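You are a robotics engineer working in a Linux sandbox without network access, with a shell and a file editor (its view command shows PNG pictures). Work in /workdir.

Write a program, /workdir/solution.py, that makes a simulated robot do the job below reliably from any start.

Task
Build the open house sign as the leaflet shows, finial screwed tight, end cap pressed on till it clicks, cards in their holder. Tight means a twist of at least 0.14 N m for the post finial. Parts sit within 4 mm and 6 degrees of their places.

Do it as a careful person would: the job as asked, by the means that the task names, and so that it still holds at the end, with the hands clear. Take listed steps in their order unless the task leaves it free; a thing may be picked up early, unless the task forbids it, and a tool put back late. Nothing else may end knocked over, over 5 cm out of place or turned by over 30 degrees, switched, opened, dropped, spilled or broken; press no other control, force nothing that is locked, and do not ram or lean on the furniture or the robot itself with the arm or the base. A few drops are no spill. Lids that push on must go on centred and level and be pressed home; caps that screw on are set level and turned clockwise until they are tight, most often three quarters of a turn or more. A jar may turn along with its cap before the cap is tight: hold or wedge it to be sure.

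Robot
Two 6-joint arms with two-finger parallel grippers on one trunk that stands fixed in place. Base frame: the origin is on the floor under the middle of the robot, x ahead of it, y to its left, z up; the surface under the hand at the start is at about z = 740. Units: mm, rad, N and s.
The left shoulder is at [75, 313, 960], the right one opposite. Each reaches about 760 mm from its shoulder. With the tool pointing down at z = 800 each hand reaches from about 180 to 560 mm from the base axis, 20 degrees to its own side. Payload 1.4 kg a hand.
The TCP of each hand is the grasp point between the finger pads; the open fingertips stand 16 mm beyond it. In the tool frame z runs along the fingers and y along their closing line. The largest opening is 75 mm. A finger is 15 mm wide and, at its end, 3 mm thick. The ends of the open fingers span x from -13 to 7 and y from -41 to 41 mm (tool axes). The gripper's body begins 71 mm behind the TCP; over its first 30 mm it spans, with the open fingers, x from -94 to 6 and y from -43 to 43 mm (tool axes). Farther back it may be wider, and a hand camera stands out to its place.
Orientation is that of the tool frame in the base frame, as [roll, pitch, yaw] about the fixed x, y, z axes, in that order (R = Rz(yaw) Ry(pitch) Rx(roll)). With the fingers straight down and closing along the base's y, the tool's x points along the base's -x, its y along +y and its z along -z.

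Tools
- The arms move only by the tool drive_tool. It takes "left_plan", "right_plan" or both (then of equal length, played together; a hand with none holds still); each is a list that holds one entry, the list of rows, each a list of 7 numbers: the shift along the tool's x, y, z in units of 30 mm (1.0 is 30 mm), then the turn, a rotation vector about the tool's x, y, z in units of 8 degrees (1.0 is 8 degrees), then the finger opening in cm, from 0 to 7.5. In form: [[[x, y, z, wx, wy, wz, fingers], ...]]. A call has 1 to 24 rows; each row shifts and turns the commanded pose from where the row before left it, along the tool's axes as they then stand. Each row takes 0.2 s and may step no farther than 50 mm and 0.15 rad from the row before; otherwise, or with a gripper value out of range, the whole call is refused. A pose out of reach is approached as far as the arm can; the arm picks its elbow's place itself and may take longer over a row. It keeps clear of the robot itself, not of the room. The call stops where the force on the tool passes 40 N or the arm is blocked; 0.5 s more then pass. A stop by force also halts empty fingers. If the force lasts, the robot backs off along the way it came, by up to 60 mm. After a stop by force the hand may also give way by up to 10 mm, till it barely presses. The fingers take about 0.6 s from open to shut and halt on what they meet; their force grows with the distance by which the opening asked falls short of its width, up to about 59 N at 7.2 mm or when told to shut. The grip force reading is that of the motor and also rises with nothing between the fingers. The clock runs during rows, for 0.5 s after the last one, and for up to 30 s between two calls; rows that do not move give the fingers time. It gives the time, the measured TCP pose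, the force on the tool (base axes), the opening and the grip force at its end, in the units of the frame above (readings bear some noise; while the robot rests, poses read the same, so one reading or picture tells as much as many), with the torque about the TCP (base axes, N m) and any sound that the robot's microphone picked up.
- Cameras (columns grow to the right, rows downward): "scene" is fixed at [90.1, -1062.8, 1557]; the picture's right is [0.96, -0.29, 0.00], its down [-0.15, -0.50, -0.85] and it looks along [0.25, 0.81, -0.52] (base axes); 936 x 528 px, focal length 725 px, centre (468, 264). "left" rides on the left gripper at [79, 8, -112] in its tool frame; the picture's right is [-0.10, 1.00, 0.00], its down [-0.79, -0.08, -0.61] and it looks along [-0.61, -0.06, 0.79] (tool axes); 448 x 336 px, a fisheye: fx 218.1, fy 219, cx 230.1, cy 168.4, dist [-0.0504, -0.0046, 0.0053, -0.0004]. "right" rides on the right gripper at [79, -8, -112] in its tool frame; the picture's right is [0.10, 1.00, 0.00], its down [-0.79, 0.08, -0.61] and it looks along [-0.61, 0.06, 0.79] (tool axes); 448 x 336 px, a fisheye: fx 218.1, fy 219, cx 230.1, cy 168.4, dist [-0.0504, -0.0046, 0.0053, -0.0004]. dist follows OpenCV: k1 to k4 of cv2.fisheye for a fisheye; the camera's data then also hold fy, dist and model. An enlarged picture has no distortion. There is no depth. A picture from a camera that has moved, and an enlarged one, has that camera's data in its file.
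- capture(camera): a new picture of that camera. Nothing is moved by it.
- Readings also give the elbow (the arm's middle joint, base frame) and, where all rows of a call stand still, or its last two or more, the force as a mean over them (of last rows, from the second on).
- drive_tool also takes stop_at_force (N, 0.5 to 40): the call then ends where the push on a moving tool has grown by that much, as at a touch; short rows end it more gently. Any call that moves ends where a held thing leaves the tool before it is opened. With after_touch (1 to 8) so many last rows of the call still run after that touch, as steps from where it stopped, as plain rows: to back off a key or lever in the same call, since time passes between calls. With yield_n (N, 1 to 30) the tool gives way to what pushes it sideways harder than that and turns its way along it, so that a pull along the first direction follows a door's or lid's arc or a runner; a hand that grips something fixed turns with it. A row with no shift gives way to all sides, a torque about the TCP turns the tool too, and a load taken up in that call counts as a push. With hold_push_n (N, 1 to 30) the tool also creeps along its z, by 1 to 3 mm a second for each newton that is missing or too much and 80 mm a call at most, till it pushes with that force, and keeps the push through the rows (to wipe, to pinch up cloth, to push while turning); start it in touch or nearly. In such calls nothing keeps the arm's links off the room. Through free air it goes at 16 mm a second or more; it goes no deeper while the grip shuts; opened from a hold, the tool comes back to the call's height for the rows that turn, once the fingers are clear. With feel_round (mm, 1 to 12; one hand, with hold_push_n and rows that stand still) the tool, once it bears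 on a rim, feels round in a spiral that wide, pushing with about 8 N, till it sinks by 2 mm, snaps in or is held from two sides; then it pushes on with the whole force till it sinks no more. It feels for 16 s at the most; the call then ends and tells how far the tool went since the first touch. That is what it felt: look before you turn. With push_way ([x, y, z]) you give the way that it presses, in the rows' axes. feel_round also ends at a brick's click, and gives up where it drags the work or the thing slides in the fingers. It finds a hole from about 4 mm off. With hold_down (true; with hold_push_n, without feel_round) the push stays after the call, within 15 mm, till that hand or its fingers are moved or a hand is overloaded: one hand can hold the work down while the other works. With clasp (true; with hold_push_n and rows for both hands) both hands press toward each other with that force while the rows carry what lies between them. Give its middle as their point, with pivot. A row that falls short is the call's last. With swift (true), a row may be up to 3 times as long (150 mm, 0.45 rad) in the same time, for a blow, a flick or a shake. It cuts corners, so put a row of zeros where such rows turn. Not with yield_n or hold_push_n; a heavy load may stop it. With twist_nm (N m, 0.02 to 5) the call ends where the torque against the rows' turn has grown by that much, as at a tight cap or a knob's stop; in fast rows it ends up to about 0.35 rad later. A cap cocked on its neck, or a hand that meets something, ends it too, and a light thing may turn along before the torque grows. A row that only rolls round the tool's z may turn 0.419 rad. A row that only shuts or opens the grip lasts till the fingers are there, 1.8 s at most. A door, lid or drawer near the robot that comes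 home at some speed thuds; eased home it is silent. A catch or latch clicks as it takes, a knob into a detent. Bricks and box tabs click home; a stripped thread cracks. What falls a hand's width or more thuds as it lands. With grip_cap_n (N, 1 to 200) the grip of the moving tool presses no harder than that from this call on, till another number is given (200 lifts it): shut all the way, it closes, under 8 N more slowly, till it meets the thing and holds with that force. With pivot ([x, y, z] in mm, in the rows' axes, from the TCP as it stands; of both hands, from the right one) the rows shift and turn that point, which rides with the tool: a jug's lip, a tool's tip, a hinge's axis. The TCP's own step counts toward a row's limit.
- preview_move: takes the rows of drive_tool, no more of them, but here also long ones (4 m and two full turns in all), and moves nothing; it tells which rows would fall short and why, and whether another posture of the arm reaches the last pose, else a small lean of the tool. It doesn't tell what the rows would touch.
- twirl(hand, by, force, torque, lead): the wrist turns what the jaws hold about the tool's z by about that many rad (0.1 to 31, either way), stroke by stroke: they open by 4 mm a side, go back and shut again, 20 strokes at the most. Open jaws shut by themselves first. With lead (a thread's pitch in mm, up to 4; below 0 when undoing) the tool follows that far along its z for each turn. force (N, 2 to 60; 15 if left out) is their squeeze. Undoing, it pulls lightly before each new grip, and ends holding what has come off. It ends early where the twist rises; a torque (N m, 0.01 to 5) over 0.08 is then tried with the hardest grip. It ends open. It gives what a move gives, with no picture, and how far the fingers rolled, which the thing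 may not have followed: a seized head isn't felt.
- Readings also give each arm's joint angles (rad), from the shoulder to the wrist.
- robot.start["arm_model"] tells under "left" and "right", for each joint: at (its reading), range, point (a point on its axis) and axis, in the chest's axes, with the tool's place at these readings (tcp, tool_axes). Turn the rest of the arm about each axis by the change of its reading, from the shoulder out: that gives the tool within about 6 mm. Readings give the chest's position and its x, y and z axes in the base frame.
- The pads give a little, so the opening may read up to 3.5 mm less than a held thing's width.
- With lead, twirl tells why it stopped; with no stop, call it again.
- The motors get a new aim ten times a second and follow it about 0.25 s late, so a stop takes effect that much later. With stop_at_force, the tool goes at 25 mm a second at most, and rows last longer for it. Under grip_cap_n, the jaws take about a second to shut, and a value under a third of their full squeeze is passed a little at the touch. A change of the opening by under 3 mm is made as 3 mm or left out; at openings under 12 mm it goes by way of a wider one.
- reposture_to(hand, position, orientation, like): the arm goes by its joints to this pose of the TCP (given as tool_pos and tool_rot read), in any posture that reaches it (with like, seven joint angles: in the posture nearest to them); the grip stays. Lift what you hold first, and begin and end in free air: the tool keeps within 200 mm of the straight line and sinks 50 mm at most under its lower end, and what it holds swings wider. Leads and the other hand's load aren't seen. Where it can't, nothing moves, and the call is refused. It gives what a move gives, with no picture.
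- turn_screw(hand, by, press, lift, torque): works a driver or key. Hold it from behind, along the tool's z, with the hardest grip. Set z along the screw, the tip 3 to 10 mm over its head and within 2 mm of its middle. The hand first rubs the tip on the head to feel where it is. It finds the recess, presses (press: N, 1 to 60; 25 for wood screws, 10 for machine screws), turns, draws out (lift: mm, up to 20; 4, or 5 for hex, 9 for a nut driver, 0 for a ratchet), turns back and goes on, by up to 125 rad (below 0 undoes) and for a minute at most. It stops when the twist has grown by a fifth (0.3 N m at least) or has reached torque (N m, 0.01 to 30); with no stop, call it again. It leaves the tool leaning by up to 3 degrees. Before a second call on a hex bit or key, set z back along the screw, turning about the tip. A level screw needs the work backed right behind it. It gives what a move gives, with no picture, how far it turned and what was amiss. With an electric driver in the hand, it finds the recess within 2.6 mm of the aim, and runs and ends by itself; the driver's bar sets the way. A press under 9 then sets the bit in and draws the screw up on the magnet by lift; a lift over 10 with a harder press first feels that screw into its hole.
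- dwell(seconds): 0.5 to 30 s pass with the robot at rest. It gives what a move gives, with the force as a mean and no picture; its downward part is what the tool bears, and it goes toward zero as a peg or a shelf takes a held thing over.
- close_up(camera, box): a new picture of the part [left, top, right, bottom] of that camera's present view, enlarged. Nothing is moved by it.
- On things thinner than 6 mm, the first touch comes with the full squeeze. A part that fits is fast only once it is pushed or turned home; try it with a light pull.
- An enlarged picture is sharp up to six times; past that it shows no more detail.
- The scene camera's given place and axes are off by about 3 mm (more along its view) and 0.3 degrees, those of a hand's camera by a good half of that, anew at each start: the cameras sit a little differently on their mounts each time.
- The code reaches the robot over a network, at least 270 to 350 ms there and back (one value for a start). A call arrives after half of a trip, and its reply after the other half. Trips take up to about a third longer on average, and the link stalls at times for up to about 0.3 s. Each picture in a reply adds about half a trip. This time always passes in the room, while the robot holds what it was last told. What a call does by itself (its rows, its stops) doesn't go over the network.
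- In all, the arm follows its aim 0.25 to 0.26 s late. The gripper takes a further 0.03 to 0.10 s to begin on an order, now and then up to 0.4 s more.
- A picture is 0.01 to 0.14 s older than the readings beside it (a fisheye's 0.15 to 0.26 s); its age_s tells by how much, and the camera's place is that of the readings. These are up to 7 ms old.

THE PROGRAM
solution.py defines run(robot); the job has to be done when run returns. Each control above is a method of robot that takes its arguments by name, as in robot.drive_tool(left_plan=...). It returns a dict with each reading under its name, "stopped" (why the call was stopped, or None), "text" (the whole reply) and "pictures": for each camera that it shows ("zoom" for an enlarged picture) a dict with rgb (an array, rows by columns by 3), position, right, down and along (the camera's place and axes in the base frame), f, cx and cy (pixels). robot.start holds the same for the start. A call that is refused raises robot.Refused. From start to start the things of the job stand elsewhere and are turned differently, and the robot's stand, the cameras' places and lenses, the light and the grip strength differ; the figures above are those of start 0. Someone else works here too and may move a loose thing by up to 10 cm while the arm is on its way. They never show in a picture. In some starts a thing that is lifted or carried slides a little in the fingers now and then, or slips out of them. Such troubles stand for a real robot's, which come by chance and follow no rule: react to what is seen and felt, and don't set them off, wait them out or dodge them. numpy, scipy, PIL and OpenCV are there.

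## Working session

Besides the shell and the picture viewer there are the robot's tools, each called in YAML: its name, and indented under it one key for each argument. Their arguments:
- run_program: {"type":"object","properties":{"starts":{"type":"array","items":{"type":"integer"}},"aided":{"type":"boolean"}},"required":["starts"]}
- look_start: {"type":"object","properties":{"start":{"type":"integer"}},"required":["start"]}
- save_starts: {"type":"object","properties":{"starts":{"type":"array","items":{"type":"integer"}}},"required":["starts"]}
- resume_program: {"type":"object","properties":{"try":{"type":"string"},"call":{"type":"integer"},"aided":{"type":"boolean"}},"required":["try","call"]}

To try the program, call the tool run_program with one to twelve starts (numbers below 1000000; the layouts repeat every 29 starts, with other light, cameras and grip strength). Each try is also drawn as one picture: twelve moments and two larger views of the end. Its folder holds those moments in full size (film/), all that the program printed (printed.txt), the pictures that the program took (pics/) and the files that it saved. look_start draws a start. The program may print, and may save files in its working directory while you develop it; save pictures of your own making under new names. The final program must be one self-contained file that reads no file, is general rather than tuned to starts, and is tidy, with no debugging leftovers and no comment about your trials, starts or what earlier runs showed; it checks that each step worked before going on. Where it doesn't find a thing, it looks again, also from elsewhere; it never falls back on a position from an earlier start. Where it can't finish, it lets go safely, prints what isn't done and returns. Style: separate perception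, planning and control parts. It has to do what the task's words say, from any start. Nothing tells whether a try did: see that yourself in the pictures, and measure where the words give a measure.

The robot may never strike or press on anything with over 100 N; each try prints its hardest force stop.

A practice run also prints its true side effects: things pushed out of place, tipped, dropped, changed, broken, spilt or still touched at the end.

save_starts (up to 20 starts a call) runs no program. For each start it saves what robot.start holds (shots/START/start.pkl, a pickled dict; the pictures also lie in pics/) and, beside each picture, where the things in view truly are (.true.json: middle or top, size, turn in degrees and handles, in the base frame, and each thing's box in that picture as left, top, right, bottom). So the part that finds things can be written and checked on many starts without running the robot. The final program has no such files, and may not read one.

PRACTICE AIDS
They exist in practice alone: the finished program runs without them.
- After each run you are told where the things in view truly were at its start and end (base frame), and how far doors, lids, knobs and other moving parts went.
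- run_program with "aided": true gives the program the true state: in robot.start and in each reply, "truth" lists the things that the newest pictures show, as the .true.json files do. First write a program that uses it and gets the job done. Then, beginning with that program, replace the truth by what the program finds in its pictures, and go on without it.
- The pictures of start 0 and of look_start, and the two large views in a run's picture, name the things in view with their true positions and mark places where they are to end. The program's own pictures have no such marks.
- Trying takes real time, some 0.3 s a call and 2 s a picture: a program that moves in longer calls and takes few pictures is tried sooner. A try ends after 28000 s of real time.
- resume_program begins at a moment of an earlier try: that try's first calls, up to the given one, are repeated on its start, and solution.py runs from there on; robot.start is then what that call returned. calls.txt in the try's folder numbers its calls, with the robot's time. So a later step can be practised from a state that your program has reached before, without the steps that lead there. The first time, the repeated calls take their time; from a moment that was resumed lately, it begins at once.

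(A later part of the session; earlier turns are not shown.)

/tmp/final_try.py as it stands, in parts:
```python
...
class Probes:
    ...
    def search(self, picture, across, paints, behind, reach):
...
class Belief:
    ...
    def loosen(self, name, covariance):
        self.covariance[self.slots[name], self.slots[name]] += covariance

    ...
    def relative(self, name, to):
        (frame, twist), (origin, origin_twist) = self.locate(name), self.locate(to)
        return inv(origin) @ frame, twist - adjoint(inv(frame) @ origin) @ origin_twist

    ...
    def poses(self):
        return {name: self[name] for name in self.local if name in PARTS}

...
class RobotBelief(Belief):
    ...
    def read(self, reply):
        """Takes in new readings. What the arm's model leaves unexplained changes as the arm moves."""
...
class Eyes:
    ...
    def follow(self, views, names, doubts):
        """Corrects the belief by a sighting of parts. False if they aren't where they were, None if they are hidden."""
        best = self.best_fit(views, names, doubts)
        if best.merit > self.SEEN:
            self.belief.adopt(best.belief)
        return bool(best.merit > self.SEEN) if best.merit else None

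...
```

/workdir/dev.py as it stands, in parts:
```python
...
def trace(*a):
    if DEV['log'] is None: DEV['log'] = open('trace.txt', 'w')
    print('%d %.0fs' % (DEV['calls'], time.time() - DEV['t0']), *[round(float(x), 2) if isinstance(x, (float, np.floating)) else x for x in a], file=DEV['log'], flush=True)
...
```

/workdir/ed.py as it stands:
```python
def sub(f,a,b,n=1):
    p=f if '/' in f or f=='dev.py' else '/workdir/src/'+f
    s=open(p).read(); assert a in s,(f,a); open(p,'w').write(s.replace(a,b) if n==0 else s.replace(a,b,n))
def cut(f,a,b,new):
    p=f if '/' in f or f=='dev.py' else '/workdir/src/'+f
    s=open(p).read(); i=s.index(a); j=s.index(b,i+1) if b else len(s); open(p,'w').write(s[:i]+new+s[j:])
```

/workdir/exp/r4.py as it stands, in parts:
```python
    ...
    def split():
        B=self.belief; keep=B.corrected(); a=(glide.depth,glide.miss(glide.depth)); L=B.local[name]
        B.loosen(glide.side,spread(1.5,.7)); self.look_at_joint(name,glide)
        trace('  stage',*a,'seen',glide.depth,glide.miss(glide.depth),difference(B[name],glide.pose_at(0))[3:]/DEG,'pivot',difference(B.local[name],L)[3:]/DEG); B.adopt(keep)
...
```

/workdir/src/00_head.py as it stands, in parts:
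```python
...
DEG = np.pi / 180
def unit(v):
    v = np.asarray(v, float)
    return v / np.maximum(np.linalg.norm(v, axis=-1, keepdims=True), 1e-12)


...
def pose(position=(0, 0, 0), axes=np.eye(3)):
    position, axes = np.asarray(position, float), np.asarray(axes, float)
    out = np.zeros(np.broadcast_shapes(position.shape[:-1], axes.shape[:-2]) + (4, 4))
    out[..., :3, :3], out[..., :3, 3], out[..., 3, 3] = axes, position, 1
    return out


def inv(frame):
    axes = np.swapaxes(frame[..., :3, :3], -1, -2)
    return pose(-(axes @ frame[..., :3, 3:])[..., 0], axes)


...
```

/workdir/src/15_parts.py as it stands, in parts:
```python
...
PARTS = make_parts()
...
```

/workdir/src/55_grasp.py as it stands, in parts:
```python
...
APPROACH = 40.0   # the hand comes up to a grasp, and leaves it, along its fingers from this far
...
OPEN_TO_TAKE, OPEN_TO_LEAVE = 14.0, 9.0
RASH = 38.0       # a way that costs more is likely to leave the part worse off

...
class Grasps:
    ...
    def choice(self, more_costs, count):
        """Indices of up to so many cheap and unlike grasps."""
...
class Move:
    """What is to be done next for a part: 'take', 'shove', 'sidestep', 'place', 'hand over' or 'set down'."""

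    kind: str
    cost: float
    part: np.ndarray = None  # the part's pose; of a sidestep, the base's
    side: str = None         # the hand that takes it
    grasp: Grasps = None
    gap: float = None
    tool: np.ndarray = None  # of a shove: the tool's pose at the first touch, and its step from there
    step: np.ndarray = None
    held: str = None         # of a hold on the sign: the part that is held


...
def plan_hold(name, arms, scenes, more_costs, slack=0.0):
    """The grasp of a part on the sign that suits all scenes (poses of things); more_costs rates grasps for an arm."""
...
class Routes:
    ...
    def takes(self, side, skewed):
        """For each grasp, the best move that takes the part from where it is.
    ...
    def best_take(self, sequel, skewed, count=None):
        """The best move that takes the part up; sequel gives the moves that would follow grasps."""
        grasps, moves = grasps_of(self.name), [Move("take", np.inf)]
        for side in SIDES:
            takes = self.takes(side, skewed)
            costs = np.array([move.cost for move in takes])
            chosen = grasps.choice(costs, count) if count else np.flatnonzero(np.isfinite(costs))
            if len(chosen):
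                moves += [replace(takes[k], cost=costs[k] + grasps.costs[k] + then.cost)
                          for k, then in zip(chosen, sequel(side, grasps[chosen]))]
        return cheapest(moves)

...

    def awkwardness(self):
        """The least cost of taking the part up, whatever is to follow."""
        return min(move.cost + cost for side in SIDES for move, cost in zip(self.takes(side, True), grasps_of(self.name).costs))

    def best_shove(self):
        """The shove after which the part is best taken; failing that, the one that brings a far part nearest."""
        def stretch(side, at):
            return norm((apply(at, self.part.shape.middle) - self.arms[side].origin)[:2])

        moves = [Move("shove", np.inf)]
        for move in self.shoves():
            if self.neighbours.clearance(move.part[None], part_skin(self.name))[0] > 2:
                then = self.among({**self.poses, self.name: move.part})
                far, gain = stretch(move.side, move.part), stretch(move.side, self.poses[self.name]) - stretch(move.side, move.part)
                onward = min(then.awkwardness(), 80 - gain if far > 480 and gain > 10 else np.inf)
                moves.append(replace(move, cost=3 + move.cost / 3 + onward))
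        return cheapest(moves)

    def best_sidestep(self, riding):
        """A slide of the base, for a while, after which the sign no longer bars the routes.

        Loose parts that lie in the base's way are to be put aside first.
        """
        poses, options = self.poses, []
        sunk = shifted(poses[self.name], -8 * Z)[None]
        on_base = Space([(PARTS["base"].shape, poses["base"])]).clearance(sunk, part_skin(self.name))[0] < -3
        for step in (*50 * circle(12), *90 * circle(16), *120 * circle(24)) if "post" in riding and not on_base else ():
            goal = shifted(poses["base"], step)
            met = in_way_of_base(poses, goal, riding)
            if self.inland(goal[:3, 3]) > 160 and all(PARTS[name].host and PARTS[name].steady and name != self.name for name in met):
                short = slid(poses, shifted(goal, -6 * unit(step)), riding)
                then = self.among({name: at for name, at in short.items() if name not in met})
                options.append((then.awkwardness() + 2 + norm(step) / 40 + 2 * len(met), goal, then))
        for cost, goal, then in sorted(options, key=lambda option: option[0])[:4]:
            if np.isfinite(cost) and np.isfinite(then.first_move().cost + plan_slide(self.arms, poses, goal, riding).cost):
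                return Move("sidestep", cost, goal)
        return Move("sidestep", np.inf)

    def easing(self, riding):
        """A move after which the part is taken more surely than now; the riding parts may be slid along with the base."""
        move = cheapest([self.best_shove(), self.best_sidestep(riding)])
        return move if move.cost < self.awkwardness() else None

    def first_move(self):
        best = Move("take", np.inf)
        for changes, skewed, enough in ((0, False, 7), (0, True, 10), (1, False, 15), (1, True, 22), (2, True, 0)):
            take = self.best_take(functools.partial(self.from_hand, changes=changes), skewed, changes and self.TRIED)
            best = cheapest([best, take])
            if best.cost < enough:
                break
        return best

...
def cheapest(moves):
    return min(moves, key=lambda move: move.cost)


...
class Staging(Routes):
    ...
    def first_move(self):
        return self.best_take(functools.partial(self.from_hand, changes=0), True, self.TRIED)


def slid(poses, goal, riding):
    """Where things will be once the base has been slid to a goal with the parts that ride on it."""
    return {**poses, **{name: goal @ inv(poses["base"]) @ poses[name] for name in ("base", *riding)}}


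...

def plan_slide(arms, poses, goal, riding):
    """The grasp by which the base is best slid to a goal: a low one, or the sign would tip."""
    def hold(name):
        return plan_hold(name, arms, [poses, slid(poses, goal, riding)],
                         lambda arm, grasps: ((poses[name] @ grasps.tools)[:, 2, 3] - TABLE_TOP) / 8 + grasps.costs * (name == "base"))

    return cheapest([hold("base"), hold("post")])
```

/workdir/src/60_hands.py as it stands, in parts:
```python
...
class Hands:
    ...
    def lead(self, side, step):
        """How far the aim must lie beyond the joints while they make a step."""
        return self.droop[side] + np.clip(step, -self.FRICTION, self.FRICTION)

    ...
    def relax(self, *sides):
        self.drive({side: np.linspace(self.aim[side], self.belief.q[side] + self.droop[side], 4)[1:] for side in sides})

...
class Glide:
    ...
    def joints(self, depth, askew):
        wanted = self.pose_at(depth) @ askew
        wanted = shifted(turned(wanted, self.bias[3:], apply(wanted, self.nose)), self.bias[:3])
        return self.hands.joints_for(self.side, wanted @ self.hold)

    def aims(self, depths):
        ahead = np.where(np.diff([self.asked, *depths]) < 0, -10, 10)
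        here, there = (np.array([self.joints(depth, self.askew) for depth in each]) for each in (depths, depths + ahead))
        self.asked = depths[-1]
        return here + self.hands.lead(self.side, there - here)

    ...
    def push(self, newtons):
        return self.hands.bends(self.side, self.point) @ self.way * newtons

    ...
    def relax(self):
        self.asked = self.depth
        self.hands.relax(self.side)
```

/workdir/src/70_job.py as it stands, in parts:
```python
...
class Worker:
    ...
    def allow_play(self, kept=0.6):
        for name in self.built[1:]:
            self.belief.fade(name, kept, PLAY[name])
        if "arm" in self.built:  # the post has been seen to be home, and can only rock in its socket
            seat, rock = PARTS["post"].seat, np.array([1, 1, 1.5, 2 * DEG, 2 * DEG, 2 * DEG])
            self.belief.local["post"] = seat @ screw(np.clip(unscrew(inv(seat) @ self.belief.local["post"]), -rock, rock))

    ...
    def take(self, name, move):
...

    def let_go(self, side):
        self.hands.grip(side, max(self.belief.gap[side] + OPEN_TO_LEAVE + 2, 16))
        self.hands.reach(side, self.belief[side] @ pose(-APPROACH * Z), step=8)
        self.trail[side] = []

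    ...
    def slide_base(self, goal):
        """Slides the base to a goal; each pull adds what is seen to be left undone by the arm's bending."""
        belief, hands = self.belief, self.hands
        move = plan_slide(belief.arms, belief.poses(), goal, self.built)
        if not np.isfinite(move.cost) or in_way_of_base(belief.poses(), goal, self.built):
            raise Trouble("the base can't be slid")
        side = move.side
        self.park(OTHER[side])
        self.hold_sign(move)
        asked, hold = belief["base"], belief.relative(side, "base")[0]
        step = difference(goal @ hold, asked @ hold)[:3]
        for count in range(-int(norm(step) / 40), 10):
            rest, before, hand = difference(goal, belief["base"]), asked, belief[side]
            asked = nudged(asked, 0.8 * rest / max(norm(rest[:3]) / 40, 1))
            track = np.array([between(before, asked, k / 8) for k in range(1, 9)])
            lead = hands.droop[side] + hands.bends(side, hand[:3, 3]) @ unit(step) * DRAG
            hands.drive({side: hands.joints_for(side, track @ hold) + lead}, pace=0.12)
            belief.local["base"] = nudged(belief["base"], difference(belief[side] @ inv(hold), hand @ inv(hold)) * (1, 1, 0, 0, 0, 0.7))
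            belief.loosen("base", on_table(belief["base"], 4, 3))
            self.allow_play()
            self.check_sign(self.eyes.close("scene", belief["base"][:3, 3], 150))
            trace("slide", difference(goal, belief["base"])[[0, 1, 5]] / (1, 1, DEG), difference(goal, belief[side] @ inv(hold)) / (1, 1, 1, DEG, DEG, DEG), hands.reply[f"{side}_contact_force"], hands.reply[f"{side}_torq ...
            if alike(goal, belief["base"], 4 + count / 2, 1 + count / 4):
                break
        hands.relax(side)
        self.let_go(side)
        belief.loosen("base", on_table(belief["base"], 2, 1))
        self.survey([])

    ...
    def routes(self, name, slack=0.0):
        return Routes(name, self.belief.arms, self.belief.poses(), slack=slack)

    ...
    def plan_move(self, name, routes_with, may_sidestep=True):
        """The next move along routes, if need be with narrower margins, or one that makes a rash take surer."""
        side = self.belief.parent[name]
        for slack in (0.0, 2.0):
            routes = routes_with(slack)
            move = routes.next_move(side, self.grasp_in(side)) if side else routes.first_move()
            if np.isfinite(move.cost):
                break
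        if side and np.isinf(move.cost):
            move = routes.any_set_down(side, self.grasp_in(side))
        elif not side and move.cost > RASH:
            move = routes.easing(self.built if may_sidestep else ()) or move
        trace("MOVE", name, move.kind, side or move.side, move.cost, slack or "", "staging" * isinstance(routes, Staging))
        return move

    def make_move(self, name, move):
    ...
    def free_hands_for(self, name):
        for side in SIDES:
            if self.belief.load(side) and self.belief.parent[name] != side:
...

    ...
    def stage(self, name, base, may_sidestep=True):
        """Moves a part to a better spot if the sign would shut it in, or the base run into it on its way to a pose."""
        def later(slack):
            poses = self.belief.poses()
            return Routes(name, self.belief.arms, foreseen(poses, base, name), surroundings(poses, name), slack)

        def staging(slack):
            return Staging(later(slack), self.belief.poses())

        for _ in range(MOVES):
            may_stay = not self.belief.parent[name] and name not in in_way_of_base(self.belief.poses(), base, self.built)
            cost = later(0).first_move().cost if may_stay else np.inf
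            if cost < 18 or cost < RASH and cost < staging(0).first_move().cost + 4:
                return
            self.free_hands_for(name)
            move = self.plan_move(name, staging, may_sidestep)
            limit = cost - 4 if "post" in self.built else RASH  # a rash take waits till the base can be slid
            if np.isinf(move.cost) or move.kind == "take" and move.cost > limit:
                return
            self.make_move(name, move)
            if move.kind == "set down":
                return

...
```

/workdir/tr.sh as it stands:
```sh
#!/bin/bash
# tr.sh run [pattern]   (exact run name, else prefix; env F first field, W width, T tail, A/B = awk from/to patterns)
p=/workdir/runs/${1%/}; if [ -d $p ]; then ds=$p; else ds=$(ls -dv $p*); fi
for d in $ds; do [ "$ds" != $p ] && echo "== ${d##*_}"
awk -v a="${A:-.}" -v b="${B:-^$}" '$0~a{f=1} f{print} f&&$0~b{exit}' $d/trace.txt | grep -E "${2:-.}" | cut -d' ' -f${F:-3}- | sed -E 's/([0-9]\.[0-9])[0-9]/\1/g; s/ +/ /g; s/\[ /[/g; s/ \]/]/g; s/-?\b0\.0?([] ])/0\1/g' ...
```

```bash
cd /workdir && python3 - <<'E'
import glob,re,numpy as np
rows=[]
for f in sorted(glob.glob('runs/0[45]*/trace.txt')):
    if not re.search('04[5-9]|05',f.split('_')[0]): continue
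    L=open(f).read().splitlines(); mv=''
    for i,l in enumerate(L):
        if ' MOVE ' in l: mv=l
        if 'steer -6 ' in l and ' take ' in mv:
            n=mv.split()[3]
            for k in L[i+1:i+4]:
                m=re.search(r'fit#\d+ %s n.*moved ([\d.]+)mm'%n,k)
                if m: rows.append((float(m.group(1)),f.split('/')[1],l.split()[0],*mv.split()[3:7])); break
a=np.array([r[0] for r in rows]); print(len(a),np.percentile(a,[50,90,97,99]))
for r in sorted(rows)[::-1][:14]: print(*r)
E
```

```text
872 [0.9   2.2   3.3   4.945]
17.2 053_start96 296 holder take right 29.66
17.1 053_start96 378 holder take right 30.38
16.4 053_start96 338 holder take right 29.7
11.5 053_start38 251 holder take right 32.62
7.8 053_start154 324 holder take right 27.15
7.3 051_start38 604 cap take right 6.83
7.2 052_start154 489 cap take right 11.06
5.9 052_start154 724 finial take right 17.22
5.3 048_start66 507 rider take right 10.38
4.8 048_start61 52 post take left 5.95
4.7 048_start7 1014 cards take left 6.2
4.4 050_start32 1003 cards take left 4.81
4.2 053_start96 59 cap take right 20.0
3.9 049_start54 914 cards take right 20.51
```

```bash
cd /workdir && cat > /tmp/e.py <<'E'
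from ed import *
G,J,P,H='src/55_grasp.py','src/70_job.py','src/15_parts.py','src/60_hands.py'
sub(H,'''        here, there = (np.array([self.joints(depth, self.askew) for depth in each]) for each in (depths, depths + ahead))
        self.asked = depths[-1]
        return here + self.hands.lead(self.side, there - here)''','''        here, before = (np.array([self.joints(depth, self.askew) for depth in each]) for each in (depths, depths - ahead))
        self.asked = depths[-1]
        return here + self.hands.lead(self.side, here - before)''')
sub(G,'''RASH = 38.0       # a way that costs more is likely to leave the part worse off''','''RASH = 24.0       # a take of higher risk may well leave the part worse off''')
sub(G,'''    gap: float = None
''','''    gap: float = None
    risk: float = np.inf     # of a take: its own share of the cost
''')
sub(G,'''            costs = np.array([move.cost for move in takes])
            chosen = grasps.choice(costs, count) if count else np.flatnonzero(np.isfinite(costs))
            if len(chosen):
                moves += [replace(takes[k], cost=costs[k] + grasps.costs[k] + then.cost)
''','''            costs = np.array([move.cost for move in takes])
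            chosen, risks = grasps.choice(costs, count) if count else np.flatnonzero(np.isfinite(costs)), costs + grasps.costs
            if len(chosen):
                moves += [replace(takes[k], cost=risks[k] + then.cost, risk=risks[k])
''')
sub(G,'''    def awkwardness(self):
        """The least cost of taking the part up, whatever is to follow."""''','''    def least_risk(self):
        """The risk of the surest take, whatever is to follow."""''')
sub(G,'''then.awkwardness()''','''then.least_risk()''',0)
sub(G,''' if "post" in riding and not on_base else ():''',''' if not on_base else ():''')
sub(G,'''then.first_move().cost + plan_slide(self.arms, poses, goal, riding).cost):''','''then.first_move().cost + plan_slide(self.arms, poses, goal, riding).cost):''')
cut(G,'''    def easing(self''','''    def first_move(self):
        best = Move''','''    def eased(self, take, riding):
        """A take, or rather a move that leads to a surer one. The riding parts, if any, may be slid."""
        move = cheapest([self.best_shove(), *([self.best_sidestep(riding)] if riding else [])])
        return move if move.cost < take.risk else take

''')
cut(G,'''def plan_slide(''',None,'''def plan_slide(arms, poses, goal, riding):
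    """The grasp by which the base is best slid to a goal.

    It is a low one. Pushed toward the edge near its post the sign tips easily, unless the fingers shut along the push.
    """
    def tipping(arm, grasps):
        tools = poses[name] @ grasps.tools
        pushing = max(way @ poses["base"][:3, 1], 0) * (1 - np.abs(tools[:, :3, 1] @ poses["base"][:3, 1]))
        return grasps.costs if name == "base" else grasps.tools[:, 2, 3] / 10 * (1 + 1.5 * pushing)

    name, way = "post" if "post" in riding else "base", unit((goal - poses["base"])[:3, 3])
    return plan_hold(name, arms, [poses, slid(poses, goal, riding)], tipping)
''')
sub(J,'''        elif not side and move.cost > RASH:
            move = routes.easing(self.built if may_sidestep else ()) or move''','''        elif not side and move.risk > RASH:
            move = routes.eased(move, self.built if may_sidestep else ())''')
sub(J,'''move.cost, slack or''','''move.cost, move.risk, slack or''')
cut(J,'''            cost = later(0).first_move().cost if may_stay''','''            self.make_move(name, move)
            if move.kind == "set down"''','''            wait = later(0).first_move() if may_stay else Move("take", np.inf)
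            if wait.cost < 18 or wait.risk < RASH and wait.cost < staging(0).first_move().cost + 4:
                return
            self.free_hands_for(name)
            move = self.plan_move(name, staging, may_sidestep)
            if np.isinf(move.cost) or move.kind == "take" and move.cost + 4 > wait.cost and self.base_home is None:
                return
''')
sub(J,'''        if "arm" in self.built:  # the post has been seen to be home, and can only rock in its socket
            seat, rock = PARTS["post"].seat, np.array([1, 1, 1.5, 2 * DEG, 2 * DEG, 2 * DEG])''','''        if "post" in self.built:  # it can only rock in its socket, and is home by the time that it carries the arm
            seat, rock = PARTS["post"].seat, np.array([1, 1, 1.5 if "arm" in self.built else 44, 2 * DEG, 2 * DEG, 2 * DEG])''')
sub(J,'''    def let_go(self, side):''','''    def let_go(self, side, back=APPROACH):''')
sub(J,'''self.belief[side] @ pose(-APPROACH * Z), step=8)''','''self.belief[side] @ pose(-back * Z), step=8)''')
sub(J,'''        hands.relax(side)
        self.let_go(side)
        belief.loosen("base"''','''        hands.relax(side)
        crept = (inv(hold) @ belief.relative(side, "base")[0])[2, 3]
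        self.let_go(side, APPROACH + np.clip(crept + 5, 0, 30))
        belief.loosen("base"''')
E
PYTHONPATH=/workdir python3 /tmp/e.py && ./go.sh - && grep -n -A3 "^def unit" src/00_head.py; rm -rf runs/053_*/pics runs/053_*/film runs/053_*/f*.jpg; time PARTS="post arm peg" ./mocks.sh 9 16; for k in 9 16; do F=1 W=130 ./tr.sh mock$k 'MOVE.*(staging|holder)|BASE|TROUBLE|END'; done
```

```text
28:def unit(v):
29-    v = np.asarray(v, float)
30-    return v / np.maximum(np.linalg.norm(v, axis=-1, keepdims=True), 1e-12)
31-
13 55s BASE [-21. 0 -6.]
13 63s MOVE cap take right 21.4 7.3 staging
21 64s MOVE cap set down right 12.4 inf staging
29 101s MOVE holder sidestep None 33.3 inf 2.0 staging
43 132s MOVE holder sidestep None 33.3 inf 2.0 staging
58 163s MOVE holder sidestep None 33.3 inf 2.0 staging
74 194s MOVE holder sidestep None 33.3 inf 2.0 staging
90 226s MOVE holder sidestep None 33.3 inf 2.0 staging
106 255s MOVE holder sidestep None 33.3 inf 2.0 staging
122 284s MOVE holder sidestep None 33.3 inf 2.0 staging
138 313s MOVE holder sidestep None 33.3 inf 2.0 staging
200 360s MOVE holder sidestep None 28.2 inf 2.0 staging
200 362s MOVE arm take right 10.1 1.7 staging
207 363s MOVE arm set down right 8.3 inf staging
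216 367s MOVE cards take left 11.3 0.1 staging
223 367s MOVE cards set down left 11.2 inf staging
232 373s MOVE peg take right 13.5 0 staging
239 375s MOVE peg set down right 13.5 inf staging
265 381s MOVE holder take right 34.5 17.6 staging
274 382s MOVE holder set down right 16.1 inf staging
392 412s END undone [] true 
13 59s BASE [-42. 0 -9.]
13 108s MOVE holder sidestep None 24.4 inf staging
13 113s MOVE post take left 10.3 1.9 staging
20 114s MOVE post set down left 8.3 inf staging
45 160s MOVE holder sidestep None 22.4 inf staging
63 205s MOVE holder sidestep None 22.4 inf staging
81 249s MOVE holder sidestep None 22.4 inf staging
99 293s MOVE holder sidestep None 22.4 inf staging
117 336s MOVE holder sidestep None 22.4 inf staging
135 380s MOVE holder sidestep None 22.4 inf staging
153 423s MOVE holder sidestep None 22.4 inf staging
211 469s MOVE holder sidestep None 22.4 inf staging
228 475s MOVE holder take right 36.7 18.2 staging
236 475s MOVE holder set down right 18.0 inf staging
324 490s END undone [] true 
real	8m11.054s
user	14m49.026s
sys	0m6.654s
```

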